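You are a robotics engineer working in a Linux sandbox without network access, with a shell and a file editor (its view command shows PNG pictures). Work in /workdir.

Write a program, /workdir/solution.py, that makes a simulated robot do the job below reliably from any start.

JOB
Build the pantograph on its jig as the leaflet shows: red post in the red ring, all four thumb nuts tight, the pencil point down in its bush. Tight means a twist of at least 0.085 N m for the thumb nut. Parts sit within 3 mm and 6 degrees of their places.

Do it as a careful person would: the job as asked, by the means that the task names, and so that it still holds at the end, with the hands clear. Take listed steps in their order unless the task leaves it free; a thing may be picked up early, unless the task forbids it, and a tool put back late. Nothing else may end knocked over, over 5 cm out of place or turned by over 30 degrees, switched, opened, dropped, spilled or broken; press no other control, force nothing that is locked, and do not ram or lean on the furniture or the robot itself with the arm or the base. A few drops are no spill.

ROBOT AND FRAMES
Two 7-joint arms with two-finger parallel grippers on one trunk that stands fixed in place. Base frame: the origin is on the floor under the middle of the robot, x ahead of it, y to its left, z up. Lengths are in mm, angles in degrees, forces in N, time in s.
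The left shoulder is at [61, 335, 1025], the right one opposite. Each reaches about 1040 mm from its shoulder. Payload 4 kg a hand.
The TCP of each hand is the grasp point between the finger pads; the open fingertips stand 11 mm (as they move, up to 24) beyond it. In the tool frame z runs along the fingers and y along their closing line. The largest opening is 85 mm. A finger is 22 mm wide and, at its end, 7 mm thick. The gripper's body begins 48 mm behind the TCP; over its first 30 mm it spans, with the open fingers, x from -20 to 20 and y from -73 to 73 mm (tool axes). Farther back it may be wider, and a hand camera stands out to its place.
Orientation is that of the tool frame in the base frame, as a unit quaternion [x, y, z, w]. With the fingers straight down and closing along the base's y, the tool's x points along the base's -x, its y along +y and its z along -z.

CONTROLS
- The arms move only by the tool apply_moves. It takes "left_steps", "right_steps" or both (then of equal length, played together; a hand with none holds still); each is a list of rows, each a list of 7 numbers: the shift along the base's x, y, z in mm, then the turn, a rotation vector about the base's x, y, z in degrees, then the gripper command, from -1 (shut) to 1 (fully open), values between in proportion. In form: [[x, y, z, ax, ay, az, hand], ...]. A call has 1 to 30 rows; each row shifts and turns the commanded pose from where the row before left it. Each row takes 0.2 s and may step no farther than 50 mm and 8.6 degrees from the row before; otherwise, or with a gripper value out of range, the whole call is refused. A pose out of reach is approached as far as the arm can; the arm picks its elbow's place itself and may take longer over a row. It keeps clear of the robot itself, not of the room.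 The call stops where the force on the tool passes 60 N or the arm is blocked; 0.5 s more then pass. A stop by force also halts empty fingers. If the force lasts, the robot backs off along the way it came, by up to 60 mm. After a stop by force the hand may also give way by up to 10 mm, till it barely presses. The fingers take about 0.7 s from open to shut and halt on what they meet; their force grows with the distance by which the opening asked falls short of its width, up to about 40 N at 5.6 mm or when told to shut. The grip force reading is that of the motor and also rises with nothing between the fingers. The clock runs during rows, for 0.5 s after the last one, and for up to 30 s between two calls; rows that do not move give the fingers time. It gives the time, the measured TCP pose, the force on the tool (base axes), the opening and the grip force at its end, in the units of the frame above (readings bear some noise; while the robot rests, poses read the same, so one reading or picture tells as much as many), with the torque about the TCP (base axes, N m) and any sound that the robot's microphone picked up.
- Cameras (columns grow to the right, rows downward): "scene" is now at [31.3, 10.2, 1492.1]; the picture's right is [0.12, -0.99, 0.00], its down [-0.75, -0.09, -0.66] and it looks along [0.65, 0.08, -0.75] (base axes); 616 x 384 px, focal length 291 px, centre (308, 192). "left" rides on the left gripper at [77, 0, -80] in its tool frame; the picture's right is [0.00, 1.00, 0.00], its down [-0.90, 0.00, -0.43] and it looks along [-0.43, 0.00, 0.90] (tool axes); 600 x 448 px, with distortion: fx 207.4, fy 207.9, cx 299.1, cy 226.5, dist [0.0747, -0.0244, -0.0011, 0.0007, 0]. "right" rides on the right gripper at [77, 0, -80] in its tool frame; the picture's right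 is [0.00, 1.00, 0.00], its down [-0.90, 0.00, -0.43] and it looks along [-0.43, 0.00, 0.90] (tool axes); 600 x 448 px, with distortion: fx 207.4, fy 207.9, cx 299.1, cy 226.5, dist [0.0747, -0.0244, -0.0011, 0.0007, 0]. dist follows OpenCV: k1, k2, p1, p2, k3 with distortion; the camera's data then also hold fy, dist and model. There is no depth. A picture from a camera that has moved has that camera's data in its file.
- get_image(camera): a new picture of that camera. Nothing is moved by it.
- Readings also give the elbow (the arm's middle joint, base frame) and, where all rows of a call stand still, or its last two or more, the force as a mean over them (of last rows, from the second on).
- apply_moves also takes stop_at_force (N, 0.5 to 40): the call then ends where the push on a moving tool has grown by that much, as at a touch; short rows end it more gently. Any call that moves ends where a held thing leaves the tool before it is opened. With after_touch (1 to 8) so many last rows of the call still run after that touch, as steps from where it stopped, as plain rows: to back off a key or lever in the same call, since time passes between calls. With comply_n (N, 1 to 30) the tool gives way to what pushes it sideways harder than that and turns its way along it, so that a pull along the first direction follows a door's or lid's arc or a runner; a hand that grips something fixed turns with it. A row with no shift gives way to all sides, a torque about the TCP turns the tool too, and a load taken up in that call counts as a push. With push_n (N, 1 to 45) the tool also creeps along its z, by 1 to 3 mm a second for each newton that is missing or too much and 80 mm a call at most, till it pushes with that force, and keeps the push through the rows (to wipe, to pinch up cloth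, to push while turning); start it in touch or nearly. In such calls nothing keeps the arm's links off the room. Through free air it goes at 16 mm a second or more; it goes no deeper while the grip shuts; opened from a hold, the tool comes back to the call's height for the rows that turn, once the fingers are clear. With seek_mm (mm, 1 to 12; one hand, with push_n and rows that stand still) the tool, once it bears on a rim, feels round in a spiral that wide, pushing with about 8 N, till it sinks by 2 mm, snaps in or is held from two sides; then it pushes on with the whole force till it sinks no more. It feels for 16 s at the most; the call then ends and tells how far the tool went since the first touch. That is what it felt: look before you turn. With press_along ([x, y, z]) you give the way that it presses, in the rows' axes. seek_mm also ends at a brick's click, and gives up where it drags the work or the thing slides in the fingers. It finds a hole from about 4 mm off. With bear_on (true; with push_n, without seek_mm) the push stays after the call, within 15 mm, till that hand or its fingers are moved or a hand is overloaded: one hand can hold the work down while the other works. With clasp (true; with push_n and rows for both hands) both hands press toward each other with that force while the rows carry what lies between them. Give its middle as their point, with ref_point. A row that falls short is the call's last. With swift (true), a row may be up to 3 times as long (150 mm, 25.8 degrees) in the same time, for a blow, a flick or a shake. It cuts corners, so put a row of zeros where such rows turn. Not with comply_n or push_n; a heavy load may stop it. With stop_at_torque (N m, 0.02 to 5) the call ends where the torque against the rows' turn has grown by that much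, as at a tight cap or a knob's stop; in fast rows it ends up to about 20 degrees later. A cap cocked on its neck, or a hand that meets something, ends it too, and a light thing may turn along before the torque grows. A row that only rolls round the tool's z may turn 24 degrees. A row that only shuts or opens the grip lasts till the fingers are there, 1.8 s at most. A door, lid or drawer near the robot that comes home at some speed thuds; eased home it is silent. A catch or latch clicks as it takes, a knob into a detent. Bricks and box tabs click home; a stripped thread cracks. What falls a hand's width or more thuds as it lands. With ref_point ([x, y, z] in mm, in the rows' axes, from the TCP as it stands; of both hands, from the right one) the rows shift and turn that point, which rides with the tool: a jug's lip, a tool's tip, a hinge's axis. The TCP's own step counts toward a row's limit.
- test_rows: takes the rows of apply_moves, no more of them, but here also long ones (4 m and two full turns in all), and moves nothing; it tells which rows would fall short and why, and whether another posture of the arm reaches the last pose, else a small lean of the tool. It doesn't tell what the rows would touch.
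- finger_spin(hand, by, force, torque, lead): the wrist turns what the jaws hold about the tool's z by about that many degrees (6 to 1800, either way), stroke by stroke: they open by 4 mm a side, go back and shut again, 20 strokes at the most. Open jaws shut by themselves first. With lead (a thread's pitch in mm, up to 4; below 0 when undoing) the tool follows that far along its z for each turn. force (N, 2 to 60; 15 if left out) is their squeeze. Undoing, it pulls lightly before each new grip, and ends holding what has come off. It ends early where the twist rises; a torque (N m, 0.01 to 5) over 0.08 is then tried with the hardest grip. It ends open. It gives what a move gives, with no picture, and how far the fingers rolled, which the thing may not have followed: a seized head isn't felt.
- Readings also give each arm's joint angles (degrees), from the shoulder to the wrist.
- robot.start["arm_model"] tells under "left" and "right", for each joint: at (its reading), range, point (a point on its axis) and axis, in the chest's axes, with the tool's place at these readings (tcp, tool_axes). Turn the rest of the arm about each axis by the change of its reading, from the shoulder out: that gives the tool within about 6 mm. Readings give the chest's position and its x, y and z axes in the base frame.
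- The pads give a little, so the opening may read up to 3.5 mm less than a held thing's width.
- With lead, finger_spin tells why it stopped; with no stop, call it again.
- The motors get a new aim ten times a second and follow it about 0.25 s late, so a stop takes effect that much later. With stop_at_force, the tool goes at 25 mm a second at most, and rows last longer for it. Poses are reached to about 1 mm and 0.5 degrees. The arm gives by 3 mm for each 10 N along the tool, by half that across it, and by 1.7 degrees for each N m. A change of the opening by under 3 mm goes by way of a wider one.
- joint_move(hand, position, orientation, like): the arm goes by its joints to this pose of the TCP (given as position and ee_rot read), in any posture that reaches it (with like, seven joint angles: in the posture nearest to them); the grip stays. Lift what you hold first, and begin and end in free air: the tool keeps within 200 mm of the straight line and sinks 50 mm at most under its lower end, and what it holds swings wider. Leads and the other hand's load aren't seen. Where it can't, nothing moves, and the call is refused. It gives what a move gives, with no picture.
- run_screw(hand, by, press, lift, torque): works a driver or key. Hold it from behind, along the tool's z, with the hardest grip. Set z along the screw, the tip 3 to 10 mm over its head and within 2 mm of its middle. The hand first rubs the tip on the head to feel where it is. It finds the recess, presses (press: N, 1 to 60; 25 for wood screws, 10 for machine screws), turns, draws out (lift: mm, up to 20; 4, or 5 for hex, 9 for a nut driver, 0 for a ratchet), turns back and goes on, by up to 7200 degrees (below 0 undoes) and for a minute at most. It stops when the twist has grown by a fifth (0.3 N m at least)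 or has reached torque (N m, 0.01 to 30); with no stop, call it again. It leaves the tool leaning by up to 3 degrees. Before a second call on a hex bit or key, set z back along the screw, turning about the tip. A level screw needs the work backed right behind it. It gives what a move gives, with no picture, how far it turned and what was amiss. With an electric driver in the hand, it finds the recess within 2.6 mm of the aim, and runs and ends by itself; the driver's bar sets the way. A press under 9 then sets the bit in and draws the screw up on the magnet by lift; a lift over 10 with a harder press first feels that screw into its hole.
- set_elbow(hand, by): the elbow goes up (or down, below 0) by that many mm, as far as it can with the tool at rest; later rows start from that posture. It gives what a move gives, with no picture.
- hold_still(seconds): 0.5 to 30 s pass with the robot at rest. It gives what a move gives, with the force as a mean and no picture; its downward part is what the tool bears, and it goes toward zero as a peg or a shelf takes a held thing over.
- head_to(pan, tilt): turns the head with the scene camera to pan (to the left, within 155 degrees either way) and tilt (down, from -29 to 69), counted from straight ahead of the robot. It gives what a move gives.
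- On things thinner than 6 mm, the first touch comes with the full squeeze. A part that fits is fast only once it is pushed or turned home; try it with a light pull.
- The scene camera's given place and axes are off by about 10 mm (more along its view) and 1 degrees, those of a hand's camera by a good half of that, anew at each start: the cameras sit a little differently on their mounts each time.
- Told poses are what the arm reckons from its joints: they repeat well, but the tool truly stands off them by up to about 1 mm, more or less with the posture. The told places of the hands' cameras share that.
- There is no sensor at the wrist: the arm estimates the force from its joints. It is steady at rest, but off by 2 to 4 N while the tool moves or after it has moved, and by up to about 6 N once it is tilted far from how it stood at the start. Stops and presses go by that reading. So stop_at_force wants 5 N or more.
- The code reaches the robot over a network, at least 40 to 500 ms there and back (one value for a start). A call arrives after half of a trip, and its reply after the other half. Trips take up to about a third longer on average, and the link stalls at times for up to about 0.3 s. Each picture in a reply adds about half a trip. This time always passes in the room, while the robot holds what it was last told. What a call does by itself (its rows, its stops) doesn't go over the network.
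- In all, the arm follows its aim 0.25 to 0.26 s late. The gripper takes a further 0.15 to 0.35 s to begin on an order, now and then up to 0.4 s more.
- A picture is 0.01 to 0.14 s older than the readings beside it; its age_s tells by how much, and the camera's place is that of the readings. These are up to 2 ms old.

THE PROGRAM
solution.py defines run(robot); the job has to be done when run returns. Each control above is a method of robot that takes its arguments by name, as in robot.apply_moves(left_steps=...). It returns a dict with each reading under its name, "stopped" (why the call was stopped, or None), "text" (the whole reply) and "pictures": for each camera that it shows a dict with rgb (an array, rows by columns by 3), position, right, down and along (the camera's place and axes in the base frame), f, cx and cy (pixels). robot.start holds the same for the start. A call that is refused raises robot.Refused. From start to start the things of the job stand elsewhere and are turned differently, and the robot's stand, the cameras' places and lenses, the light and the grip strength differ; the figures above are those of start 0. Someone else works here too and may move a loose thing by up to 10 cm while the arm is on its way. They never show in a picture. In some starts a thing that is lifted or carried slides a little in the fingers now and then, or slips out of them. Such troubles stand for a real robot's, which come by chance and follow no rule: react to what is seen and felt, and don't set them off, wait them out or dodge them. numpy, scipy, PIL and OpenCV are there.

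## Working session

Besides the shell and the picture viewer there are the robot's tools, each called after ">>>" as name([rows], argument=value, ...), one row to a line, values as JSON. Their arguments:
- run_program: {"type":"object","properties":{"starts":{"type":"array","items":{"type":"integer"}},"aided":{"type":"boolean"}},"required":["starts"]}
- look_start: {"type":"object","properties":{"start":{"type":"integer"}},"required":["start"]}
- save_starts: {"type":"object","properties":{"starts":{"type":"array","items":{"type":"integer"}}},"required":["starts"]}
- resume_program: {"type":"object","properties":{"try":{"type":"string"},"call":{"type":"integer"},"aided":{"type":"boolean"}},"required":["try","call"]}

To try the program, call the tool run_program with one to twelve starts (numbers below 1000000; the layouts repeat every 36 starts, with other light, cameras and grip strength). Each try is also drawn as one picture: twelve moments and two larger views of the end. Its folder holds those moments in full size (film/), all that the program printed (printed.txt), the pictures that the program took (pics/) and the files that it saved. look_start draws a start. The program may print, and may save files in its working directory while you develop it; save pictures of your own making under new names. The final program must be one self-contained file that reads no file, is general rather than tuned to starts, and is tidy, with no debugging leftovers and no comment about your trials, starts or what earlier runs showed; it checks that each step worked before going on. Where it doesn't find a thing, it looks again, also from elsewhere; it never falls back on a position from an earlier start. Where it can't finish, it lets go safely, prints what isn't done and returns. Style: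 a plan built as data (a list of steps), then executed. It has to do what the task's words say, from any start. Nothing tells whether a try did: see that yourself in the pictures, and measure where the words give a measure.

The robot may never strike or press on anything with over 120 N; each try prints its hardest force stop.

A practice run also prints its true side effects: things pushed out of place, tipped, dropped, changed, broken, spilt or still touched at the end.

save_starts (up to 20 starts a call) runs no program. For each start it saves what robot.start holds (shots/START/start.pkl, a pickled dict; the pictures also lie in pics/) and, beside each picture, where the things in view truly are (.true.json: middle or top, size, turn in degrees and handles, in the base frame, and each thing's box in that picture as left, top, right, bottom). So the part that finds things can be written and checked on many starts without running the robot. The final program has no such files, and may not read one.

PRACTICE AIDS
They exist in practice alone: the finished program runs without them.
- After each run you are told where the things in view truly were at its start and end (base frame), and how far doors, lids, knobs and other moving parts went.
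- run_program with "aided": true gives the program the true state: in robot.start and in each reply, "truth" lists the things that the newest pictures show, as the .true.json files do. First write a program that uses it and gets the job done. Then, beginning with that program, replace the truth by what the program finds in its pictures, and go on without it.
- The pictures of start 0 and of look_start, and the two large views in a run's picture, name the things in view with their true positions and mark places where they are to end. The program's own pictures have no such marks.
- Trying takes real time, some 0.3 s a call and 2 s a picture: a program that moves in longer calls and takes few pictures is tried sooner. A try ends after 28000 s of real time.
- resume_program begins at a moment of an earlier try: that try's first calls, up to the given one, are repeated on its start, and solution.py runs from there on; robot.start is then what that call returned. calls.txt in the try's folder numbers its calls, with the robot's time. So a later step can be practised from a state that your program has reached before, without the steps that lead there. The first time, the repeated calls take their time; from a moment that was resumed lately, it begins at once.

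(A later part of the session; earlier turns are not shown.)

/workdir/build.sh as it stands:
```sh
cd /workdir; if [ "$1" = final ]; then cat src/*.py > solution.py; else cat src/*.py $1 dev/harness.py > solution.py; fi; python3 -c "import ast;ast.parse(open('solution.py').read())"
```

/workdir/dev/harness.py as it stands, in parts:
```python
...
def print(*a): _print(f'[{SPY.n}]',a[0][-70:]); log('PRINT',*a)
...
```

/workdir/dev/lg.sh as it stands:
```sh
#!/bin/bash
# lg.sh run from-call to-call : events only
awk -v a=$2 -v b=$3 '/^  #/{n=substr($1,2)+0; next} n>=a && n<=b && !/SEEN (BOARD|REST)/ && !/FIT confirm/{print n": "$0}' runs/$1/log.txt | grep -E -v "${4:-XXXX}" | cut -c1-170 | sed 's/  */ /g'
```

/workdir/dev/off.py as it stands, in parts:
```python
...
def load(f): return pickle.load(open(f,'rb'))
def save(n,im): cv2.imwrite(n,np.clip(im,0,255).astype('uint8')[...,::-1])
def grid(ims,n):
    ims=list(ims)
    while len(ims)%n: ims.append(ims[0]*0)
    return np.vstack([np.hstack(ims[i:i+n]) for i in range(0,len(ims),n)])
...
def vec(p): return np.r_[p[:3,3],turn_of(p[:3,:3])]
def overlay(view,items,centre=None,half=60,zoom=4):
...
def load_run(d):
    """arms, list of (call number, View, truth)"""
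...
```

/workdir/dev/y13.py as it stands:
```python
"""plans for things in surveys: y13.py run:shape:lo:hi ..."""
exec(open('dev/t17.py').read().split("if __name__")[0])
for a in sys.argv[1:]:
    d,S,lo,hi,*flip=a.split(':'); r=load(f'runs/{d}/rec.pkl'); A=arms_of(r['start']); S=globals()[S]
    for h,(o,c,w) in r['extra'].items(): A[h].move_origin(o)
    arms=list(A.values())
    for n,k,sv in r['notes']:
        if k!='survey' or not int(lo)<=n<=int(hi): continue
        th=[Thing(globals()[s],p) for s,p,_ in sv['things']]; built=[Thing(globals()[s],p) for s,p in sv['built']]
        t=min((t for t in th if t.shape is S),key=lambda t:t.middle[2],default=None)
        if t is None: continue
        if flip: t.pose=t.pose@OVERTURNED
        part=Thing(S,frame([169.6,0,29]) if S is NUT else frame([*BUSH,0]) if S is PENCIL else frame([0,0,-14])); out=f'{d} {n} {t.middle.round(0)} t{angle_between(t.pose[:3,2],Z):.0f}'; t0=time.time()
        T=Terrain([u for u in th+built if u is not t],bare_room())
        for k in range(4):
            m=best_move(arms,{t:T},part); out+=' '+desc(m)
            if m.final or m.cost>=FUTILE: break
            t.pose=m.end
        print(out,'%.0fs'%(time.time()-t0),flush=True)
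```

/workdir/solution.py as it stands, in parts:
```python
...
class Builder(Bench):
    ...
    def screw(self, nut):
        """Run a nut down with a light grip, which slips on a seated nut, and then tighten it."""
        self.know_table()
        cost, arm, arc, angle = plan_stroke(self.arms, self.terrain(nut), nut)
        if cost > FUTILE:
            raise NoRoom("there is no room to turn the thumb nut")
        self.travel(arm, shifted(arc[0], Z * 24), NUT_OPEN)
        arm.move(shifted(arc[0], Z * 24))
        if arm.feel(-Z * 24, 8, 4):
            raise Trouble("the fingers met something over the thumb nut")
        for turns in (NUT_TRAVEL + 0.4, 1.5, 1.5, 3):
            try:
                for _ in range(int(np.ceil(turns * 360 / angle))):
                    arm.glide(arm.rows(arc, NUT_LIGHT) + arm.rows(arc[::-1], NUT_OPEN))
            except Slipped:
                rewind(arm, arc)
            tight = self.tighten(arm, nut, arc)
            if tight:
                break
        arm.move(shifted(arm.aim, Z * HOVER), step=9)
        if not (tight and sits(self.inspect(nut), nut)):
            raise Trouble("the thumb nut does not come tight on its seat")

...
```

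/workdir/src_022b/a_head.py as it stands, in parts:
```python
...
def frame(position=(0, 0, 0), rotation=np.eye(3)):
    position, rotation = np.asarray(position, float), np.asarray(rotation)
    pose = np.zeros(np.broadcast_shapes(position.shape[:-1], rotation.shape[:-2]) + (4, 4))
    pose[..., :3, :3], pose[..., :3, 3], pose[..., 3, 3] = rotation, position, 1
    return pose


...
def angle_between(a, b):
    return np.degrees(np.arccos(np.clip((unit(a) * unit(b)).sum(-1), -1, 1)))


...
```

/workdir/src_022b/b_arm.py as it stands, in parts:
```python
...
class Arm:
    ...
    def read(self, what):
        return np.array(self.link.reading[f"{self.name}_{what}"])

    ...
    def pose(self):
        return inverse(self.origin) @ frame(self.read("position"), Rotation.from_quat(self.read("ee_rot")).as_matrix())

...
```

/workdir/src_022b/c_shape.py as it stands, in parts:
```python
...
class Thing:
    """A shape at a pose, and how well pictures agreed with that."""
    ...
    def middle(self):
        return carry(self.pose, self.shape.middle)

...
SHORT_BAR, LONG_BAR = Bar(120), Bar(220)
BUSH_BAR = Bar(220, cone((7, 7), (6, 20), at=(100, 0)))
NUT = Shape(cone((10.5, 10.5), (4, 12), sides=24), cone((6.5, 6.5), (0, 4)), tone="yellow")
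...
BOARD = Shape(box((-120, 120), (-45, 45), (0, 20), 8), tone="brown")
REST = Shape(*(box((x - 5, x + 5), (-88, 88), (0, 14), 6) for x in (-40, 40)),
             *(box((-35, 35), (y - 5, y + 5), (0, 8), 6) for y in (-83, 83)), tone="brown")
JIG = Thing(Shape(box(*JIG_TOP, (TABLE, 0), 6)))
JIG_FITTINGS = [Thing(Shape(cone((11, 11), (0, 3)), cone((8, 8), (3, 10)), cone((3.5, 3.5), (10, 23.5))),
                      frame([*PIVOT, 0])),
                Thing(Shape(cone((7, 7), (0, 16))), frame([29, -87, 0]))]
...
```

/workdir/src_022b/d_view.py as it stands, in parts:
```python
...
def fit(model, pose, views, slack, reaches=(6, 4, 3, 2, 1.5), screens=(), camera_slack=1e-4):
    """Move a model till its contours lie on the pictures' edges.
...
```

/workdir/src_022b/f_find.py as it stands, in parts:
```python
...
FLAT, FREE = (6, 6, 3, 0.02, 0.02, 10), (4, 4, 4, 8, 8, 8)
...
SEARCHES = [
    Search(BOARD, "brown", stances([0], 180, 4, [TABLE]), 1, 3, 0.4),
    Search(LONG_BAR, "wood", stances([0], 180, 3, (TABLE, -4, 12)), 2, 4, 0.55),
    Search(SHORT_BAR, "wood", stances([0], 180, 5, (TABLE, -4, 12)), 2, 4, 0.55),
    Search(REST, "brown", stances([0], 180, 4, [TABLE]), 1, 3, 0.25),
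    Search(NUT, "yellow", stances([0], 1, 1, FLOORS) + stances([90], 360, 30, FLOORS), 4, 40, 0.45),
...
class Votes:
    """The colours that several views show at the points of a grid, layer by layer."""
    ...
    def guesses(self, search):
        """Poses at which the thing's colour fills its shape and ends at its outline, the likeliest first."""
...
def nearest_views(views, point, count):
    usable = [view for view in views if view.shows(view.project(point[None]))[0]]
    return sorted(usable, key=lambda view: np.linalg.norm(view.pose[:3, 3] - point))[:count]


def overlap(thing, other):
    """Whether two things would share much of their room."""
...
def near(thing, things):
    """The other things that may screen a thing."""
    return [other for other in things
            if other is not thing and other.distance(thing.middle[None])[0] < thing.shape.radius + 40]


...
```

```bash
cd /workdir && grep -n SURVEY runs/022_start81/log.txt | head -3; bash dev/lg.sh 022_start81 0 200 'SEEN (NUT|LONG|SHORT|BUSH|PENCIL|BLACK)|felt|OFFSET|PUT|PICK' | head -20; bash dev/lg.sh 022_start93 280 700 'SEEN (LONG|SHORT|BUSH|PENCIL|BLACK)|felt|OFFSET|TWIST|BEFORE' | head -30
```

```text
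45:SURVEY
175:SURVEY
227:SURVEY
: TASK 0 find the jig 
20: CAL left [600.19 70.66 751.7 ] 0.7711976111013986 [ 0.88 1.64 11.02 0.19 0.22 -0.72] [1.02 1.01 0.98]
38: CAL right [599.1 72. 752.9] 0.310301276819767 [ 3.53 -1.95 -8.47 -0.24 0.06 0.04] [0.99 1.01 0.99]
38: TASK 1 set the red post in the red ring 
38: SURVEY
59: CLOSER RED_POST 0.62 [ 81.8 -140.9 -5. ] tilt 57
66: SEEN RED_POST 0.70 [ 81.7 -140.5 -4.6] tilt 57
66: PRINT Trying to set the red post in the red ring: there is no room to grip the red post.
66: TASK 2 set a black post in the far pocket 
79: SEEK [164.4 -1.68 27.7 ]
85: TASK 3 set a black post in the left pocket 
102: TASK 4 set a black post in the right pocket 
113: SEEK [ 86.11 -53.77 26.2 ]
121: TASK 1 set the red post in the red ring AGAIN
125: SURVEY
146: CLOSER RED_POST 0.60 [ 81.6 -140.4 -4.1] tilt 55
153: SEEN RED_POST 0.67 [ 81.3 -140.8 -5.2] tilt 56
153: PRINT Trying to set the red post in the red ring: there is no room to grip the red post.
155: TASK 1 set the red post in the red ring AGAIN
160: SURVEY
418: TASK 10 screw a thumb nut tight on the left post 
418: PICK NUT 0.83 [ 144.3 -182. 8.1] tilt 0 right cost 0.2 w21 final True tool [ 141.97 -182.49 28.49] -> [82.73 51.81 55.42] lean 7>8
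425: PUT NUT 0.83 [ 143.5 -182.1 8.1] tilt 0 right cost 0.2 w21 final True tool [ 141.15 -182.63 28.49] -> [82.73 51.81 55.42] lean 7>8
435: SCREW [84.8 53. 23. ]
629: PRINT Trying to screw a thumb nut tight on the left post: the thumb nut does not come tight on its seat.
631: TASK 10 screw a thumb nut tight on the left post AGAIN
636: SCREW [84.8 53. 23. ]
636: SURVEY
657: SEEN NUT 0.82 [ 43.6 -181.6 8.2] tilt 0
657: SEEN NUT 0.82 [ 93.7 -181.5 8.1] tilt 0
```

```bash
cd /workdir && bash dev/lg.sh 022_start93 657 2000 'SEEN (LONG|SHORT|BUSH|PENCIL|BLACK)|felt|OFFSET|TWIST|BEFORE' | head -20 | cut -c1-120; python3 dev/y13.py 022_start81:RED_POST:60:70 022_start93:NUT:730:790 | cut -c1-200
```

```text
657: SEEN NUT 0.82 [ 43.6 -181.6 8.2] tilt 0
657: SEEN NUT 0.82 [ 93.7 -181.5 8.1] tilt 0
850: PRINT Trying to screw a thumb nut tight on the left post: the thumb nut does not come tight on its seat.
852: TASK 10 screw a thumb nut tight on the left post AGAIN
858: SCREW [84.8 53. 23. ]
858: SURVEY
879: SEEN NUT 0.84 [ 43.4 -181.1 8.2] tilt 0
879: SEEN NUT 0.82 [ 93.6 -181.2 8.2] tilt 0
1073: PRINT Trying to screw a thumb nut tight on the left post: the thumb nut does not come tight on its seat.
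1075: TASK 10 screw a thumb nut tight on the left post AGAIN
1082: SCREW [84.8 53. 23. ]
1082: SURVEY
1104: SEEN NUT 0.80 [ 93.8 -181.9 8.1] tilt 0
1104: SEEN NUT 0.78 [ 43.8 -182. 8.1] tilt 0
1256: TASK 11 screw a thumb nut tight on the right post 
1256: PICK NUT 0.80 [ 93.8 -181.9 8.1] tilt 0 right cost 0.1 w21 final True tool [ 93.76 -181.89 28.66] -> [ 84.8 -53. 5
1263: PUT NUT 0.80 [ 93.2 -182.2 8.1] tilt 0 right cost 0.1 w21 final True tool [ 93.21 -182.18 28.66] -> [ 84.8 -53. 55
1264: PRINT Trying to screw a thumb nut tight on the right post: stopped in row 9 (right hand): the held thing left the 
1267: TASK 11 screw a thumb nut tight on the right post AGAIN
1271: SURVEY
022_start81 66 [  82. -140.   -5.] t57 r3.8(w6  5v>38v @25,-57,t90) r4.0(w14 45v>45) 21s
```

```bash
cd /workdir && bash dev/lg.sh 022_start93 1271 1330 'SEEN (LONG|SHORT|BUSH|PENCIL|BLACK)|felt|OFFSET|TWIST|BEFORE' | head -8 | cut -c1-120; python3 dev/y13.py 022_start93:NUT:1271:1310 | cut -c1-200
```

```text
1271: SURVEY
1292: SEEN NUT 0.83 [ 43.6 -181.4 8.1] tilt 0
1292: SEEN NUT 0.67 [ 77.4 -152.6 -7.5] tilt 90
1292: PICK NUT 0.83 [ 43.6 -181.4 8.1] tilt 0 right cost 0.1 w21 final True tool [ 43.58 -181.37 28.66] -> [ 84.8 -53. 5
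1299: PUT NUT 0.83 [ 43. -182. 8.1] tilt 0 right cost 0.1 w21 final True tool [ 43.02 -181.97 28.66] -> [ 84.8 -53. 55.6
1309: SCREW [ 84.8 -53. 23. ]
022_start93 1292 [  77. -153.   -7.] t90 r2.8(w24  0> 0 @93,-100,t90) l6.7(w21 40>53v) 21s
```

```bash
cd /workdir && cat dev/x.py && bash build.sh dev/x.py && sed -i 's/for turns in (NUT_TRAVEL + 0.4, 1.5, 1.5, 3):/for turns in ((3.5, 2.2, 1.5, 1.5, 3) if nut.pose[0, 3] > 80 else (NUT_TRAVEL + 0.4, 1.5, 1.5, 3)):/' solution.py && grep -n "for turns in" solution.py
```

```text
AUDIT=(0,)
1551:        for turns in ((3.5, 2.2, 1.5, 1.5, 3) if nut.pose[0, 3] > 80 else (NUT_TRAVEL + 0.4, 1.5, 1.5, 3)):
```

>>> run_program(starts=[81,91,93,84], aided=true)

```text
start 81: the program ran to its end; ended at 1680 s after 806 calls; force stops 0; side effects: none; picture: runs/023_start81/film.png
truly, at the start (base frame, mm): black post middle [567.0, -221.0, 758.0], turned 25.0 degrees; black post middle [697.0, -240.0, 758.0], turned -137.0 degrees; black post middle [654.0, -259.0, 758.0], turned -58.0 degrees; red tracer post middle [682.0, -70.0, 749.0], turned 64.0 degrees; plain long bar middle [685.0, 372.0, 752.0], turned 163.0 degrees; short bar middle [671.0, 328.0, 752.0], turned 163.0 degrees; short bar middle [658.0, 284.0, 752.0], turned 163.0 degrees; long bar with bush middle [706.0, 414.0, 759.0], turned 163.0 degrees; short yellow pencil middle [793.0, -138.0, 782.0], turned -90.0 degrees; thumb nut middle [594.0, -111.0, 761.0], turned -90.0 degrees; thumb nut middle [644.0, -111.0, 761.0], turned -90.0 degrees; thumb nut middle [694.0, -111.0, 761.0], turned -90.0 degrees; thumb nut middle [744.0, -111.0, 761.0], turned -90.0 degrees; bar rest middle [678.0, 350.0, 742.0], turned -107.0 degrees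; fittings board middle [694.0, -136.0, 748.0], turned -90.0 degrees
truly, at the end (base frame, mm): black post middle [769.0, 71.0, 762.0], turned 87.0 degrees; black post middle [684.0, 18.0, 762.0], turned 179.0 degrees; plain long bar middle [684.0, 124.0, 766.0], turned 148.0 degrees; short bar middle [642.0, 98.0, 772.0], turned -148.0 degrees; short bar middle [642.0, 45.0, 766.0], turned 148.0 degrees; long bar with bush middle [685.0, 18.0, 779.0], turned -148.0 degrees; short yellow pencil middle [600.0, -36.0, 795.0], turned -69.0 degrees; thumb nut middle [684.0, 124.0, 782.0], turned -61.0 degrees; thumb nut middle [769.0, 71.0, 782.0], turned -77.0 degrees; thumb nut middle [600.0, 71.0, 782.0], turned -76.0 degrees; thumb nut middle [684.0, 18.0, 782.0], turned -79.0 degrees; bar rest middle [678.0, 350.0, 742.0], turned -107.0 degrees
[806] The pantograph is built.

start 91: the program ran to its end; ended at 1755 s after 790 calls; force stops 0; side effects: none; picture: runs/023_start91/film.png
truly, at the start (base frame, mm): black post middle [575.0, -88.0, 758.0], turned 30.0 degrees; black post middle [594.0, -260.0, 742.0], turned 114.0 degrees; black post middle [574.0, -279.0, 758.0], turned 102.0 degrees; red tracer post middle [552.0, -226.0, 742.0], turned 86.0 degrees; plain long bar middle [681.0, 384.0, 752.0], turned -158.0 degrees; short bar middle [698.0, 341.0, 752.0], turned -158.0 degrees; short bar middle [715.0, 299.0, 752.0], turned -158.0 degrees; long bar with bush middle [671.0, 430.0, 759.0], turned -158.0 degrees; short yellow pencil middle [813.0, -181.0, 782.0], turned -101.0 degrees; thumb nut middle [623.0, -117.0, 761.0], turned -101.0 degrees; thumb nut middle [672.0, -126.0, 761.0], turned -101.0 degrees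; thumb nut middle [721.0, -136.0, 761.0], turned -101.0 degrees; thumb nut middle [770.0, -145.0, 761.0], turned -101.0 degrees; fittings board middle [716.0, -160.0, 748.0], turned -101.0 degrees
truly, at the end (base frame, mm): black post middle [769.0, 71.0, 762.0], turned 88.0 degrees; black post middle [684.0, 18.0, 762.0], turned -93.0 degrees; plain long bar middle [684.0, 125.0, 766.0], turned 148.0 degrees; short bar middle [642.0, 45.0, 766.0], turned 148.0 degrees; short bar middle [641.0, 98.0, 772.0], turned -148.0 degrees; long bar with bush middle [684.0, 18.0, 779.0], turned -148.0 degrees; short yellow pencil middle [599.0, -34.0, 795.0], turned -82.0 degrees; thumb nut middle [684.0, 124.0, 782.0], turned -88.0 degrees; thumb nut middle [600.0, 71.0, 782.0], turned -92.0 degrees; thumb nut middle [684.0, 18.0, 782.0], turned -90.0 degrees; thumb nut middle [769.0, 71.0, 782.0], turned -89.0 degrees; bar rest middle [689.0, 363.0, 742.0], turned -68.0 degrees
[86]  the red post in the red ring: the red post is no longer where it was.
[790] The pantograph is built.

start 93: the program ran to its end; ended at 1747 s after 861 calls; force stops 0; side effects: none; picture: runs/023_start93/film.png
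truly, at the start (base frame, mm): black post middle [804.0, -317.0, 758.0], turned -121.0 degrees; black post middle [582.0, -337.0, 758.0], turned 19.0 degrees; black post middle [558.0, -222.0, 758.0], turned 150.0 degrees; red tracer post middle [597.0, -291.0, 742.0], turned -114.0 degrees; plain long bar middle [688.0, 290.0, 752.0], turned -175.0 degrees; short bar middle [692.0, 244.0, 752.0], turned -175.0 degrees; short bar middle [695.0, 198.0, 752.0], turned -175.0 degrees; long bar with bush middle [692.0, 336.0, 759.0], turned -175.0 degrees; short yellow pencil middle [793.0, -209.0, 782.0], turned -90.0 degrees; thumb nut middle [594.0, -182.0, 761.0], turned -90.0 degrees; thumb nut middle [644.0, -182.0, 761.0], turned -90.0 degrees; thumb nut middle [694.0, -182.0, 761.0], turned -90.0 degrees; thumb nut middle [744.0, -182.0, 761.0], turned -90.0 degrees; bar rest middle [690.0, 267.0, 742.0], turned -85.0 degrees; fittings board middle [694.0, -207.0, 748.0], turned -90.0 degrees
truly, at the end (base frame, mm): black post middle [684.0, -52.0, 762.0], turned 0.0 degrees; black post middle [769.0, 1.0, 762.0], turned 88.0 degrees; black post middle [684.0, 53.0, 762.0], turned 177.0 degrees; red tracer post middle [600.0, 0.0, 762.0], turned 177.0 degrees; plain long bar middle [684.0, 54.0, 766.0], turned 148.0 degrees; short bar middle [642.0, -26.0, 766.0], turned 148.0 degrees; short bar middle [642.0, 27.0, 772.0], turned -148.0 degrees; long bar with bush middle [685.0, -52.0, 779.0], turned -148.0 degrees; short yellow pencil middle [600.0, -106.0, 795.0], turned -94.0 degrees; thumb nut middle [600.0, 0.0, 782.0], turned -78.0 degrees; thumb nut middle [685.0, -52.0, 782.0], turned -78.0 degrees; thumb nut middle [684.0, 53.0, 782.0], turned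 -77.0 degrees; thumb nut middle [769.0, 1.0, 782.0], turned -76.0 degrees; bar rest middle [690.0, 267.0, 742.0], turned -85.0 degrees; fittings board middle [694.0, -207.0, 748.0], turned -90.0 degrees
[861] The pantograph is built.

start 84: the program ran to its end; ended at 1777 s after 862 calls; force stops 0; side effects: none; picture: runs/023_start84/film.png
truly, at the start (base frame, mm): black post middle [586.0, -302.0, 758.0], turned -131.0 degrees; black post middle [527.0, -290.0, 758.0], turned -176.0 degrees; black post middle [493.0, -80.0, 758.0], turned -73.0 degrees; red tracer post middle [706.0, -267.0, 742.0], turned 74.0 degrees; plain long bar middle [624.0, 310.0, 752.0], turned -165.0 degrees; short bar middle [635.0, 266.0, 752.0], turned -165.0 degrees; short bar middle [647.0, 221.0, 752.0], turned -165.0 degrees; long bar with bush middle [620.0, 357.0, 759.0], turned -165.0 degrees; short yellow pencil middle [722.0, -209.0, 782.0], turned -90.0 degrees; thumb nut middle [524.0, -182.0, 761.0], turned -90.0 degrees; thumb nut middle [574.0, -182.0, 761.0], turned -90.0 degrees; thumb nut middle [624.0, -182.0, 761.0], turned -90.0 degrees; thumb nut middle [674.0, -182.0, 761.0], turned -90.0 degrees; fittings board middle [624.0, -207.0, 748.0], turned -90.0 degrees; bar rest middle [629.0, 288.0, 742.0], turned -75.0 degrees
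truly, at the end (base frame, mm): black post middle [614.0, 53.0, 762.0], turned -93.0 degrees; black post middle [699.0, 0.0, 762.0], turned 177.0 degrees; black post middle [614.0, -53.0, 762.0], turned -93.0 degrees; red tracer post middle [529.0, 0.0, 762.0], turned -3.0 degrees; plain long bar middle [614.0, 54.0, 766.0], turned 148.0 degrees; short bar middle [571.0, -26.0, 766.0], turned 148.0 degrees; short bar middle [571.0, 27.0, 772.0], turned -148.0 degrees; long bar with bush middle [613.0, -53.0, 779.0], turned -148.0 degrees; short yellow pencil middle [528.0, -106.0, 795.0], turned -70.0 degrees; thumb nut middle [699.0, 0.0, 782.0], turned 159.0 degrees; thumb nut middle [529.0, 0.0, 782.0], turned -79.0 degrees; thumb nut middle [614.0, 53.0, 782.0], turned -77.0 degrees; thumb nut middle [614.0, -53.0, 782.0], turned -78.0 degrees; bar rest middle [629.0, 288.0, 742.0], turned -75.0 degrees; fittings board middle [624.0, -207.0, 748.0], turned -90.0 degrees
[628] b nut tight on the far post: something is in the way of the thumb nut.
[862] The pantograph is built.
```

```bash
cd /workdir; for s in 81 91 93 84; do echo == $s; grep -E "^(TWIST|BEFORE|SCREW)" runs/023_start$s/log.txt | awk '/SCREW/{printf "\n%s ",$0} /BEFORE/{printf "\n   "} /TWIST/{gsub(/[(),]/," "); printf "%s:%s(%d,%s) ",$2,$3,$4,$5}' | sed 's/  */ /g' | cut -c1-260; done
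```

```text
== 81

SCREW [ 0. 0. 23.] 
 32:0.18(-78,782.0) 24:0.14(-78,782.0) 16:0.35(-78,782.0) 
SCREW [84.8 53. 23. ] 
 32:0.0(-19,784.0) 24:-0.02(-40,784.0) 16:0.0(-55,784.0) 28:-0.02(-83,784.0) 20:0.02(-102,784.0) 12:0.02(-114,784.0) 20:0.01(-133,784.0) 12:-0.01(-144,784.0) 20:0.01(-164,784.0) 20:0.01(177,783.0) 20:0.02(157,783.0) 20:0.01(138,783.0) 
 32:0.31(-63,782.0) 24:0.27(-63,782.0) 16:0.07(-63,782.0) 28:0.32(-63,782.0) 
SCREW [ 84.8 -53. 23. ] 
 32:0.0(-26,784.0) 24:-0.08(-49,784.0) 16:0.04(-64,784.0) 28:0.04(-90,784.0) 20:-0.01(-108,784.0) 12:0.08(-120,784.0) 12:-0.0(-130,784.0) 28:-0.04(-157,784.0) 12:0.01(-168,784.0) 16:0.09(176,784.0) 16:0.0(162,783.0) 16:0.01(147,783.0) 
 32:0.21(-81,782.0) 24:0.11(-81,782.0) 16:0.23(-81,782.0) 28:0.08(-81,782.0) 20:0.26(-81,782.0) 
SCREW [169.6 0. 23. ] 
 32:0.06(68,784.0) 24:0.02(46,784.0) 16:0.06(30,784.0) 28:-0.02(3,784.0) 20:-0.01(-15,784.0) 12:0.06(-27,784.0) 
 32:0.07(-58,784.0) 
 32:-0.01(-90,784.0) 12:0.04(-100,784.0) 16:-0.01(-116,784.0) 12:0.14(-126,784.0) 12:0.02(-137,784.0) 
 32:0.14(-76,782.0) 24:0.07(-75,782.0) 16:0.2(-77,782.0) 28:0.1(-75,782.0) 20:0.16(-77,782.0) 
== 91

SCREW [ 0. 0. 23.] 
 32:0.16(-92,782.0) 24:0.2(-92,782.0) 16:0.13(-92,782.0) 
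SCREW [84.8 53. 23. ] 
 32:-0.02(-18,784.0) 24:-0.06(-42,784.0) 16:0.02(-58,784.0) 28:-0.01(-85,784.0) 20:0.02(-104,784.0) 12:0.02(-116,784.0) 20:0.02(-136,784.0) 12:0.02(-147,784.0) 12:-0.01(-158,784.0) 20:0.02(-178,784.0) 20:0.01(163,783.0) 20:0.03(143,783.0) 
 32:0.18(-88,782.0) 24:0.24(-88,782.0) 16:0.19(-88,782.0) 
SCREW [ 84.8 -53. 23. ] 
 32:0.03(-25,784.0) 24:0.02(-48,784.0) 16:-0.0(-64,784.0) 28:0.01(-92,784.0) 20:0.01(-111,784.0) 12:0.0(-123,784.0) 
 32:0.02(-152,784.0) 
 32:0.01(177,784.0) 24:0.0(154,783.0) 
 32:0.02(123,783.0) 
 32:0.02(94,783.0) 
 32:0.03(64,783.0) 
 32:0.12(-90,782.0) 24:0.26(-90,782.0) 16:0.33(-90,782.0) 
SCREW [169.6 0. 23. ] 
 32:0.12(37,784.0) 24:0.01(14,784.0) 16:-0.01(-2,784.0) 28:0.03(-29,784.0) 20:0.02(-48,784.0) 12:0.01(-59,784.0) 
 32:0.02(-91,784.0) 
 32:0.02(-122,784.0) 
 32:0.0(-153,784.0) 
 32:-0.04(176,784.0) 28:0.02(149,783.0) 
 32:0.06(118,783.0) 
 32:0.19(-90,782.0) 24:0.3(-90,782.0) 16:0.2(-90,782.0) 
== 93

SCREW [ 0. 0. 23.] 
 32:0.1(-78,782.0) 24:0.03(-78,782.0) 16:0.04(-78,782.0) 28:0.14(-78,782.0) 20:0.08(-78,782.0) 12:0.1(-78,782.0) 28:0.18(-78,782.0) 28:0.18(-78,782.0) 
SCREW [84.8 53. 23. ] 
 32:0.0(16,784.0) 24:-0.01(-7,784.0) 16:-0.01(-22,784.0) 28:0.0(-48,784.0) 20:0.02(-67,784.0) 12:-0.03(-79,784.0) 20:0.04(-98,784.0) 20:0.02(-117,784.0) 20:-0.01(-136,784.0) 20:0.04(-156,784.0) 20:0.03(-174,784.0) 20:-0.02(168,783.0) 
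 32:0.2(-74,782.0) 24:-0.03(-77,782.0) 16:0.02(-77,782.0) 28:0.05(-77,782.0) 20:0.1(-77,782.0) 12:0.14(-77,782.0) 
 32:0.05(-77,782.0) 12:0.15(-77,782.0) 
SCREW [ 84.8 -53. 23. ] 
 32:0.03(-4,784.0) 24:0.06(-26,784.0) 16:0.04(-40,784.0) 28:0.01(-68,784.0) 20:-0.01(-87,784.0) 12:0.0(-99,784.0) 24:0.0(-122,784.0) 16:0.05(-137,784.0) 16:0.02(-152,784.0) 16:-0.01(-167,784.0) 24:0.05(170,783.0) 24:0.04(147,783.0) 
 32:0.09(-81,782.0) 24:0.08(-81,782.0) 16:0.02(-80,782.0) 28:0.15(-81,782.0) 20:0.06(-81,782.0) 12:0.07(-81,782.0) 28:0.16(-81,782.0) 28:0.1(-81,782.0) 28:0.16(-81,782.0) 
SCREW [169.6 0. 23. ] 
 32:0.01(95,784.0) 24:-0.04(72,784.0) 16:0.04(57,784.0) 28:0.03(30,784.0) 20:0.03(10,784.0) 12:-0.05(-1,784.0) 16:0.06(-16,784.0) 16:0.05(-30,784.0) 16:0.03(-46,784.0) 16:0.0(-60,784.0) 16:0.01(-76,784.0) 16:-0.02(-90,784.0) 
 32:0.05(-68,782.0) 24:0.15(-77,782.0) 16:0.15(-77,782.0) 28:-0.06(-77,782.0) 20:0.22(-76,782.0) 
== 84

SCREW [ 0. 0. 23.] 
 32:0.26(-75,782.0) 24:0.0(-79,782.0) 16:0.14(-79,782.0) 28:0.12(-79,782.0) 
SCREW [84.8 53. 23. ] 
 32:0.02(8,784.0) 24:0.04(-13,784.0) 16:0.06(-29,784.0) 28:0.04(-54,784.0) 20:0.0(-73,784.0) 12:0.03(-84,784.0) 16:0.03(-99,784.0) 16:0.07(-114,784.0) 16:0.01(-129,784.0) 16:0.05(-145,784.0) 16:0.05(-160,784.0) 16:0.01(-176,784.0) 
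 32:0.16(-76,782.0) 24:0.01(-77,782.0) 16:-0.01(-77,782.0) 28:0.05(-77,782.0) 20:0.1(-77,782.0) 12:0.15(-77,782.0) 
 32:0.16(-77,782.0) 
SCREW [ 84.8 -53. 23. ] 
 32:-0.02(28,784.0) 24:-0.0(5,784.0) 16:-0.02(-11,784.0) 28:0.02(-38,784.0) 20:-0.05(-58,784.0) 12:-0.01(-69,784.0) 28:-0.08(-96,784.0) 24:0.0(-119,784.0) 24:0.12(-143,784.0) 24:0.05(-166,784.0) 24:0.14(170,783.0) 24:0.01(147,783.0) 
 32:0.37(-78,782.0) 24:0.2(-78,782.0) 16:0.15(-78,782.0) 
SCREW [169.6 0. 23. ] 
 32:0.02(-32,784.0) 24:0.05(-55,784.0) 16:0.0(-71,784.0) 28:0.05(-98,784.0) 20:0.06(-117,784.0) 12:-0.05(-129,784.0) 20:0.04(-149,784.0) 20:-0.05(-168,784.0) 28:0.04(164,784.0) 24:-0.01(141,784.0) 28:0.09(113,784.0) 28:0.02(86,784.0) 
 32:0.08(159,782.0) 24:0.16(159,782.0) 16:0.08(159,782.0) 28:0.23(159,782.0) 20:-0.06(159,782.0) 12:0.11(159,782.0) 28:0.29(159,782.0) 
```

```bash
cd /workdir && bash dev/lg.sh 023_start84 600 720 'SEEN (LONG|SHORT|BUSH|PENCIL|BLACK)|TWIST|BEFORE' | head -30;  bash dev/lg.sh 023_start91 60 130 'SEEN (LONG|SHORT|BUSH|PENCIL|NUT)|TWIST|BEFORE' | head -30
```

```text
617: OFFSET NUT True fit 0.95 [ 0.06 0.06 -0.1 0.27 0.14 -0. ]
617: TASK 12 screw a thumb nut tight on the far post 
617: PICK NUT 0.78 [ -4.7 -182.2 12.1] tilt 21 right cost 0.4 w21 final True tool [ -9.31 -179.97 31.51] -> [167.76 -1.06 54.94] lean 14>8
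623: felt False [ -8.76 -180.17 31.53]
624: PUT NUT 0.78 [ -4.1 -182.4 12.1] tilt 21 right cost 0.4 w21 final True tool [ -8.76 -180.19 31.5 ] -> [167.76 -1.06 54.94] lean 14>8
628: felt True [167.81 -1.02 62. ]
628: PRINT Trying to screw a thumb nut tight on the far post: something is in the way of the thumb nut.
629: PUT NUT 0.78 [ -4.1 -182.4 12.1] tilt 21 right cost 0.6 w20 final False tool [ -8.76 -180.19 31.5 ] -> [ 58.58 164.4 7.94] lean 14>8
633: felt True [ 58.62 164.43 10.7 ]
637: TASK 12 screw a thumb nut tight on the far post AGAIN
641: OFFSET NUT False fit 0.4 None
641: SURVEY
662: SEEN NUT 0.84 [ 60.7 167.9 -12. ] tilt 0
662: PICK NUT 0.84 [ 60.7 167.9 -12. ] tilt 0 right cost 0.1 w21 final True tool [ 59.07 166.19 9.93] -> [167.54 -1.19 56.93] lean 7>8
668: felt False [ 59.17 165.87 9.9 ]
669: PUT NUT 0.84 [ 60.8 167.6 -12. ] tilt 0 right cost 0.1 w21 final True tool [ 59.16 165.91 9.92] -> [167.54 -1.19 56.93] lean 7>8
673: felt False [167.5 -1.24 52.9 ]
679: OFFSET NUT True fit 0.96 [ 0.32 0.15 -0.05 -0.05 0.34 -0.03]
679: SCREW [169.6 0. 23. ]
682: felt False [169.22 -1.44 50.88]
65: CLOSER RED_POST 0.53 [ -29.9 -297.3 38.7] tilt 13
72: CLOSER RED_POST 0.43 [ -42.4 -281.8 -10.8] tilt 90
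80: SEEN BLACK_POST 0.70 [ -25.4 -350.9 4.8] tilt 0
80: SEEN BLACK_POST 0.65 [ -4.8 -331.6 -11. ] tilt 90
80: SEEN BLACK_POST 0.64 [ -25.2 -160.2 4.7] tilt 0
80: SEEN RED_POST 0.60 [ -47.7 -298.2 -11. ] tilt 90
80: PICK RED_POST 0.60 [ -47.7 -298.2 -11. ] tilt 90 right cost 7.1 w14 final False tool [ -43.36 -285.2 12.21] -> [ 16.61 -47.19 30.2 ] lean 0>0
86: PRINT Trying to set the red post in the red ring: the red post is no longer where it was.
88: TASK 1 set the red post in the red ring AGAIN
92: OFFSET RED_POST False fit 0.29 None
92: SURVEY
113: SEEN BLACK_POST 0.58 [ -25.6 -351.3 4.7] tilt 0
113: SEEN BLACK_POST 0.57 [ -5. -332. -11.] tilt 90
113: SEEN RED_POST 0.57 [ -19.4 -287. -11. ] tilt 90
113: SEEN BLACK_POST 0.53 [ -24.8 -160.1 4.7] tilt 0
113: PICK RED_POST 0.57 [ -19.4 -287. -11. ] tilt 90 right cost 6.0 w14 final True tool [ -22.65 -297.35 12.07] -> [ -0. -23.08 24.59] lean 38>53
119: felt False [ -21.96 -297.84 12.1 ]
120: PUT RED_POST 0.57 [ -18.7 -287.5 -11. ] tilt 90 right cost 6.0 w14 final True tool [ -21.96 -297.83 12.07] -> [ -0. -23.08 24.59] lean 38>53
125: felt False [ 0.01 -23.11 24.05]
```

```bash
cd /workdir && bash dev/lg.sh 023_start84 0 620 'SEEN (LONG|SHORT|BUSH|PENCIL|BLACK|RED)|TWIST|BEFORE|felt|OFFSET|PUT|TASK|SEEK' | head -30; grep -n "FIT confirm" runs/023_start84/log.txt | tail -3; ls runs/023_start84 | grep -E "p06[12]"
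```

```text
20: CAL left [529.31 -1.27 753.6 ] -0.12557960537813842 [-0.41 -1.01 7.22 0.05 0.44 0.39] [1.02 1.01 0.97]
43: CAL right [528.9 0.64 752.8 ] 0.02284222028800939 [-0.54 6.53 -8.67 -0.15 -0.28 -0.62] [0.99 1.02 0.99]
43: SURVEY
64: CLOSER RED_POST 0.53 [ 176.4 -267.7 -12.4] tilt 90
71: SEEN NUT 0.82 [ 44.7 -181.9 8. ] tilt 0
71: SEEN NUT 0.79 [ 145. -182. 8.] tilt 0
71: SEEN NUT 0.78 [ -5.4 -182.1 8. ] tilt 0
71: SEEN NUT 0.73 [ 94.9 -182.1 8. ] tilt 0
71: PICK RED_POST 0.65 [ 176.2 -267.5 -11. ] tilt 90 right cost 2.7 w45.0 final False tool [ 176.18 -270.51 4.56] -> [152.77 -92.58 22.57] lean 8>8
84: SURVEY
105: SEEN NUT 0.81 [ 145. -181.9 8. ] tilt 0
105: SEEN NUT 0.78 [ -4.7 -182.2 12.1] tilt 21
105: SEEN NUT 0.75 [ 95. -181.8 8. ] tilt 0
105: SEEN NUT 0.66 [ 44.8 -181.9 8. ] tilt 0
105: PICK RED_POST 0.73 [151.1 -92.8 7. ] tilt 90 right cost 4.1 w14 final True tool [ 150.82 -105.46 26.66] -> [ -0. -19.67 26.36] lean 45>45
124: PICK BLACK_POST 0.67 [ -2.4 -290.3 4.7] tilt 0 right cost 0.4 w14 final True tool [ -0.8 -290.2 22.46] -> [171.16 -0. 26.47] lean 7>8
140: PICK BLACK_POST 0.60 [ 57.3 -303.1 4.8] tilt 0 right cost 0.4 w14 final True tool [ 61.16 -306.29 21.2 ] -> [89.8 53. 25.2] lean 0>0
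158: PICK BLACK_POST 0.59 [-35.8 -80.9 4.8] tilt 0 left cost 0.9 w14 final True tool [-42.79 -82.8 23.26] -> [ 77.56 -53. 27.26] lean 15>15
175: PICK LONG_BAR 0.96 [ 94.7 310.1 -1.1] tilt 0 left cost 0.1 w20 final True tool [ 99.54 311.33 13.03] -> [89.04 50.35 27.11] lean 0>0
191: PICK SHORT_BAR 0.96 [106.3 265.5 -1.1] tilt 0 left cost 0.1 w20 final True tool [111.11 266.81 18.01] -> [ 46.64 -29.15 32.11] lean 0>0
207: PICK SHORT_BAR 0.96 [118. 221. -1.1] tilt 0 left cost 0.2 w20 final True tool [122.81 222.28 18.02] -> [46.64 29.15 38.11] lean 0>0
223: PICK BUSH_BAR 0.94 [ 90.8 356.7 5.9] tilt 0 left cost 1.0 w20 final True tool [ 56.93 347.84 21.02] -> [ 55.12 -71.55 41.11] lean 0>0
239: PICK NUT 0.66 [ 44.8 -181.9 8. ] tilt 0 right cost 0.0 w21 final True tool [ 44.81 -181.9 28.12] -> [ 0. 0. 55.1] lean 0>0
256: SCREW [ 0. 0. 23.]
306: PICK NUT 0.75 [ 95. -181.8 8. ] tilt 0 right cost 0.0 w21 final True tool [ 94.95 -181.84 30.11] -> [84.8 53. 57.1] lean 0>0
323: SCREW [84.8 53. 23. ]
476: PICK NUT 0.81 [ 145. -181.9 8. ] tilt 0 right cost 0.0 w21 final True tool [ 144.96 -181.87 30.1 ] -> [ 84.8 -53. 57.1] lean 0>0
492: SCREW [ 84.8 -53. 23. ]
617: PICK NUT 0.78 [ -4.7 -182.2 12.1] tilt 21 right cost 0.4 w21 final True tool [ -9.31 -179.97 31.51] -> [167.76 -1.06 54.94] lean 14>8
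796:   FIT confirm 0.38 30.0 [ 0.56 -0.2  -0.  ] [ 0.   -0.    0.26]
856:   FIT confirm 0.82 30.0 [ 0.09 -0.28 -0.  ] [-0.    0.    0.02]
1069:   FIT confirm 0.91 67.0 [ 0.4  -0.24 -0.  ] [-0.   0.  -0.2]
p0610_left.png
p0615_left.png
p0617_left.png
p0620_right.png
p0626_right.png
```

```bash
cd /workdir && cat dev/off.py; cat dev/y12.py
```

```text
"""offline helpers: exec the src files"""
import glob, pickle, sys, os, time
exec(''.join(open(f).read() for f in sorted(glob.glob('/workdir/src/*.py'))))
np.set_printoptions(precision=2,suppress=True,linewidth=180)
CAMERA = frame([77, 0, -80], turn(-Y * 25.5) @ turn(Z * 90))
def load(f): return pickle.load(open(f,'rb'))
def save(n,im): cv2.imwrite(n,np.clip(im,0,255).astype('uint8')[...,::-1])
def grid(ims,n):
    ims=list(ims)
    while len(ims)%n: ims.append(ims[0]*0)
    return np.vstack([np.hstack(ims[i:i+n]) for i in range(0,len(ims),n)])
class FakeRobot:
    class Refused(Exception): pass
    def __init__(s,start): s.start=start
def arms_of(start):
    link=Link(FakeRobot(start)); return {h:Arm(link,h) for h in ('left','right')}
def vec(p): return np.r_[p[:3,3],turn_of(p[:3,:3])]
def overlay(view,items,centre=None,half=60,zoom=4):
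    im=view.picture['rgb']
    c=np.array([300,224]) if centre is None else view.project(np.array(centre,float)).round().astype(int)
    hx,hy=(300,224) if centre is None else (half,half)
    M=np.array([[zoom,0,-zoom*(c[0]-hx)],[0,zoom,-zoom*(c[1]-hy)]],float)
    im=cv2.warpAffine(im,M,(2*hx*zoom,2*hy*zoom),flags=cv2.INTER_CUBIC)
    for model,pose in items:
        for tone,pts,_,_ in model.contours(carry(inverse(pose),view.pose[:3,3])):
            if not len(pts): continue
            px=view.project(carry(pose,pts)); ok=view.shows(px)
            for p,o in zip(px@M[:,:2].T+M[:,2],ok): cv2.circle(im,tuple(p.round().astype(int)),1 if zoom>2 else 0,(0,255,255) if o else (255,0,255),-1)
    return im
def load_run(d):
    """arms, list of (call number, View, truth)"""
    r=load(f'{d}/rec.pkl'); A=arms_of(r['start']); out=[]
    for h,(o,c,*w) in (r.get('extra') or {}).items():
        A[h].move_origin(o); A[h].camera_error=c
        if w: A[h].white=w[0]
    for n,(k,kw,L) in enumerate(r['rec'],1):
        if 'left_position' in L: A['left'].link.reading=L
        elif k=='get_image':
            h=kw['camera']; p=dict(L['pictures'][h]); p['rgb']=cv2.imread(f'{d}/p{n:04d}_{h}.png')[...,::-1].copy()
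            v=View(A[h],p); v.n=n; v.truth=L.get('truth'); v.reading_tool=v.tool=A[h].pose; out.append(v)
    return A,out
def true_pose(t,origin):
    n=t['name']; c=np.array(t['centre'],float); y=t['yaw']; tilt=t['tilt']
    if 'post' in n: S=RED_POST if 'red' in n else BLACK_POST; R=turn(Z*y)@turn(-X*tilt)
    elif 'bar rest' in n: S=REST; R=turn(Z*(y+90))
    elif 'bar' in n: S=BUSH_BAR if 'bush' in n else LONG_BAR if 'long' in n else SHORT_BAR; R=turn(Z*y)
    elif 'nut' in n: S=NUT; R=turn(Z*y)@turn(-X*tilt)
    elif 'pencil' in n: S=PENCIL; R=turn(Z*y)@turn(-X*tilt*(tilt>10))
    elif 'board' in n: S=BOARD; R=turn(Z*(y+90)); c[2]=745
    else: return None,None
    return S,inverse(origin)@frame(c-R@S.middle,R)
def survey_run(s):
    A,V=load_run(f'runs/014_start{s}'); V=V[1:]
    for h in A: balance(A[h],[v for v in V if v.arm is A[h]][:6])
    T={(t['name'],tuple(t['centre'])):t for v in V for t in v.truth}
    return A,V,list(T.values())
STARTS=(3,6,9,15,19,20,24,28)
NAMES={v:k for k,v in list(globals().items()) if isinstance(v,Shape)}
def compare(th,T,origin):
    best=None
    for t in T:
        S,P=true_pose(t,origin)
        if S is None: continue
        d=th.middle-carry(P,S.middle)
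        if best is None or np.linalg.norm(d)<np.linalg.norm(best[0]): best=(d,S,P,t)
    d,S,P,t=best
    ax=angle_between(th.pose[:3,2],P[:3,2]); per=90 if S in(BLACK_POST,RED_POST) else 360 if S is BUSH_BAR else 180
    yaw=wrap(heading((P[:3,:3].T@th.pose[:3,:3])[:,0]),per) if S not in(NUT,PENCIL) else 0
    return d,ax,yaw,S,t
"""upright against overturned nut, grounded, in survey views"""
exec(open('dev/off.py').read())
FL=spun(np.eye(4),NUT.middle,X*180); rows=[]
for d in sorted(sum((glob.glob(f'runs/{p}_*') for p in sys.argv[1:]),[])):
    A,V=load_run(d); r=load(d+'/rec.pkl')
    S0=[n for n,k,o in r['notes'] if k=='survey0']; S1=[(n,o) for n,k,o in r['notes'] if k=='survey']
    for num,(n0,(n1,sv)) in enumerate(zip(S0,S1)):
        far=[v for v in V if n0<v.n<=n1][:10]
        if num==0: far=[v for h in A for v in [v for v in V[1:] if v.arm is A[h]][:6]]+far
        th=[Thing(globals()[s],p) for s,p,_ in sv['things']]; allt=[JIG,*JIG_FITTINGS,*th,*[Thing(globals()[s],p) for s,p in sv['built']]]
        for t in th:
            if t.shape is not NUT: continue
            vs=nearest_views(far,t.middle,5); c=carry(vs[0].arm.origin,t.middle)
            T=[q for v in vs for q in v.truth if 'nut' in q['name'] and np.linalg.norm(q['centre']-c)<8]
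            if not T or (num>2 and t.middle[2]>0): continue
            F=[fit(NUT,P,vs,GROUNDED,(3,2,1.5),near(t,allt)) for P in (t.pose,t.pose@FL)]
            rows.append((d[5:8]+'_'+d[-2:],n1,t.middle.round(0),round(angle_between(t.pose[:3,2],Z)),T[0]['tilt'],T[0]['yaw'],round(F[0].score,2),round(F[1].score,2)))
plain=[r for r in rows if abs(r[2][2]-8)<1 and r[3]==0 and r[6]>r[7]+.1]
print(len(plain),'plain: up',np.percentile([r[6] for r in plain],[0,10,50]),'diff',np.percentile([r[6]-r[7] for r in plain],[0,10,50]))
for r in rows:
    if not any(r is p for p in plain): print(*r)
```

```bash
cd /workdir && cat > dev/y16.py <<'E'
exec(open('dev/off.py').read())
d='runs/023_start84'; A,V=load_run(d); r=load(d+'/rec.pkl')
sv=[o for n,k,o in r['notes'] if k=='survey' and n==105][0]
far=[v for v in V if 84<v.n<=105]
th=[Thing(globals()[s],p) for s,p,_ in sv['things']]; t=[t for t in th if t.shape is NUT and t.middle[2]>10][0]
allt=[JIG,*JIG_FITTINGS,*[u for u in th if u.shape in(BOARD,REST,LONG_BAR,SHORT_BAR,BUSH_BAR)]]
vs=nearest_views(far,t.middle,5); ims=[]
for P in (t.pose,frame([-5.4,-182.1,2])):
    f=fit(NUT,P,vs,FLAT,(5,4,3,2,1.5),near(t,allt)); g=fit(NUT,f.pose,vs,FREE,(4,3,2,2,1.5),near(t,allt))
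    print(f.score,f.count,vec(f.pose),g.score,g.count,vec(g.pose))
    ims+=[overlay(v,[(NUT,f.pose)],t.middle,22,5) for v in vs]
save('m.png',grid(ims,len(vs)))
votes=Votes(far,(-60,-240),(50,-130))
for g in votes.guesses(SEARCHES[4])[:12]: print(g.middle,round(angle_between(g.pose[:3,2],Z)), any(overlap(g,o) for o in allt))
print([vec(u.pose) for u in th if u.shape is BOARD])
E
python3 dev/y16.py
```

```text
0.7700453512628967 167.0 [  -2.91 -183.37    6.46  -11.    -17.61   -0.  ] 0.764604073461211 168.0 [  -2.78 -183.94    6.67  -14.99  -19.12   -1.13]
0.7007283602856643 151.0 [  -5.3  -181.84    2.63   -0.     -0.     -1.04] 0.735692138956661 164.0 [  -3.32 -183.12    5.52  -10.77  -16.09   -3.  ]
[ -12.7  -183.48   10.5 ] 90 False
[ -10.93 -186.29   10.5 ] 90 False
[  -9.07 -183.71   10.5 ] 90 False
[  -9.02 -182.02    6.  ] 0 False
[  -8.92 -189.42   10.5 ] 90 False
[  -7.3  -181.52   10.5 ] 90 False
[  -8.58 -185.58   10.5 ] 90 False
[  -5.58 -183.92   10.5 ] 90 False
[  37.3  -183.48   10.5 ] 90 False
[  -6.52 -190.2    10.5 ] 90 False
[ -11.92 -178.58   10.5 ] 90 False
[  -5.98 -184.8    10.5 ] 90 False
[array([  94.88, -206.97,  -17.97,   -0.01,    0.  , -179.99])]
```

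View /workdir/m.png

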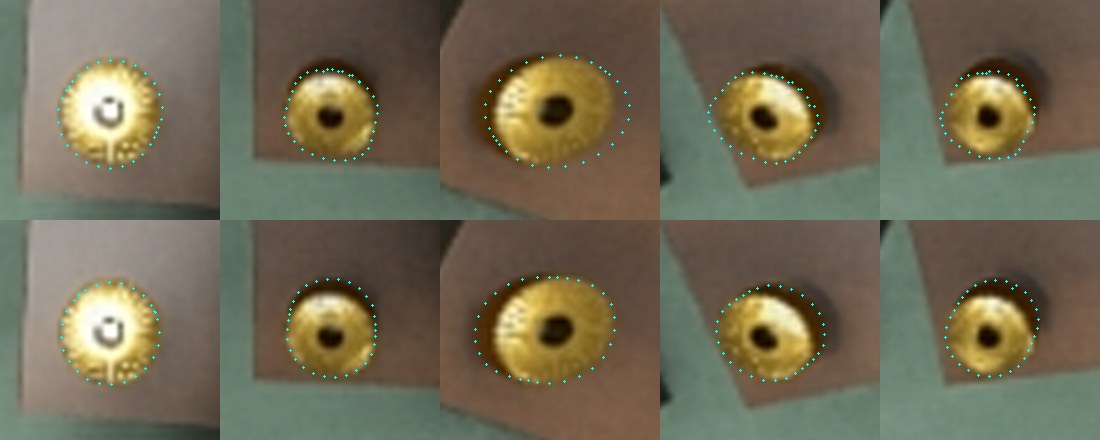

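```bash
cd /workdir && cat dev/x1.py; echo ------; cat dev/x2.py; ls dev | tr '\n' ' '
```

```text
"""final puts: measured height over the meant one after the feel"""
exec(open('dev/off.py').read())
from collections import defaultdict
out=defaultdict(list)
for d in sys.argv[1:]:
    r=load(d+'/rec.pkl')
    for n,k,o in r['notes']:
        if k!='put' or not o['final']: continue
        org=r['extra'][o['arm']][0]
        m=next((i for i in range(n,min(n+12,len(r['rec']))) if r['rec'][i][1].get('stop_at_force')),None)
        if m is None: continue
        L=r['rec'][m][2]; tool=o['end']@o['hold']; p=carry(inverse(org),L[o['arm']+'_position'])
        seek='seek_mm' in r['rec'][m+1][1]
        off=next((x[2]['r'] for x in r['notes'] if x[0]>n and x[1]=='offset'),np.nan)
        lift=o['end'][2,3]+14 if 'POST' in o['shape'] else 0
        s=f"{p[2]-tool[2,3]:.1f}"+'T'*bool(L['stopped'])+(f"^{lift:.0f}" if lift>1 else '')
        if seek: s+=f"S{carry(inverse(org),r['rec'][m+1][2][o['arm']+'_position'])[2]-tool[2,3]:.1f}"
        if off>3: s+=f"!({d[-2:]})"
        out[o['shape']].append((p[2]-tool[2,3],s))
for k,v in out.items(): print(k,len(v),' '.join(s for _,s in sorted(v)))
------
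"""collect the offset checks of runs with their views and the truth"""
exec(open('dev/off.py').read())
def cases(runs,want=None):
    for d in runs:
        A,V=load_run(d); r=load(d+'/rec.pkl')
        for n,k,o in r['notes']:
            if k!='offset' or (want and not want(o)): continue
            vs=[v for v in V if v.n<=n][-2:]
            S=globals()[o['shape']]; part=Thing(S,o['pose']); built=[Thing(globals()[a],b) for a,b in o['built']]
            word={'RED_POST':'red','BLACK_POST':'black','NUT':'nut','PENCIL':'pencil'}.get(o['shape'],' bar')
            c=carry(vs[0].arm.origin,part.middle); T=[t for v in vs for t in v.truth if word in t['name'] and 'rest' not in t['name']]
            t=min(T,key=lambda t:np.linalg.norm(t['centre']-c),default=None)
            e=(np.linalg.norm(t['centre']-c),t['tilt']) if t else (99,0)
            yield d[5:8]+'_'+d[-2:]+f'#{n}',part,built,vs,e,o['r']
ba0.py base.py e1.py e2.py e3.py e4.py e5.py exp1.py exp2.py exp3.py exp4.py geo.py harness.py l0.npy l1.npy lg.sh mock.py off.py offres.pkl r0.npy r1.npy slips.py solution_017.py sub.py t1.py t10.py t11.py t12.py t13.py t14.py t15.py t16.py t17.py t18.py t2.py t3.py t4.py t5.py t6.py t7.py t8.py t9.py u1.py u2.py u3.py u4.py u5.py u6.py u7.py v1.py v2.py v3.py v4.py v5.py v6.py v7.py w1.py w2.py w3.py w4.py w5.py w6.py x.py x1.py x2.py x3.py x4.py x5.py x6.py x6_0.001.pkl x6_0.5.pkl x7.py y1.py y10.py y11.py y12.py y13.py y14.py y15.py y16.py y2.py y3.py y4.py y5.py y5_020.pkl y5_021.pkl y6.py y7.py y8.py y9.py 
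```

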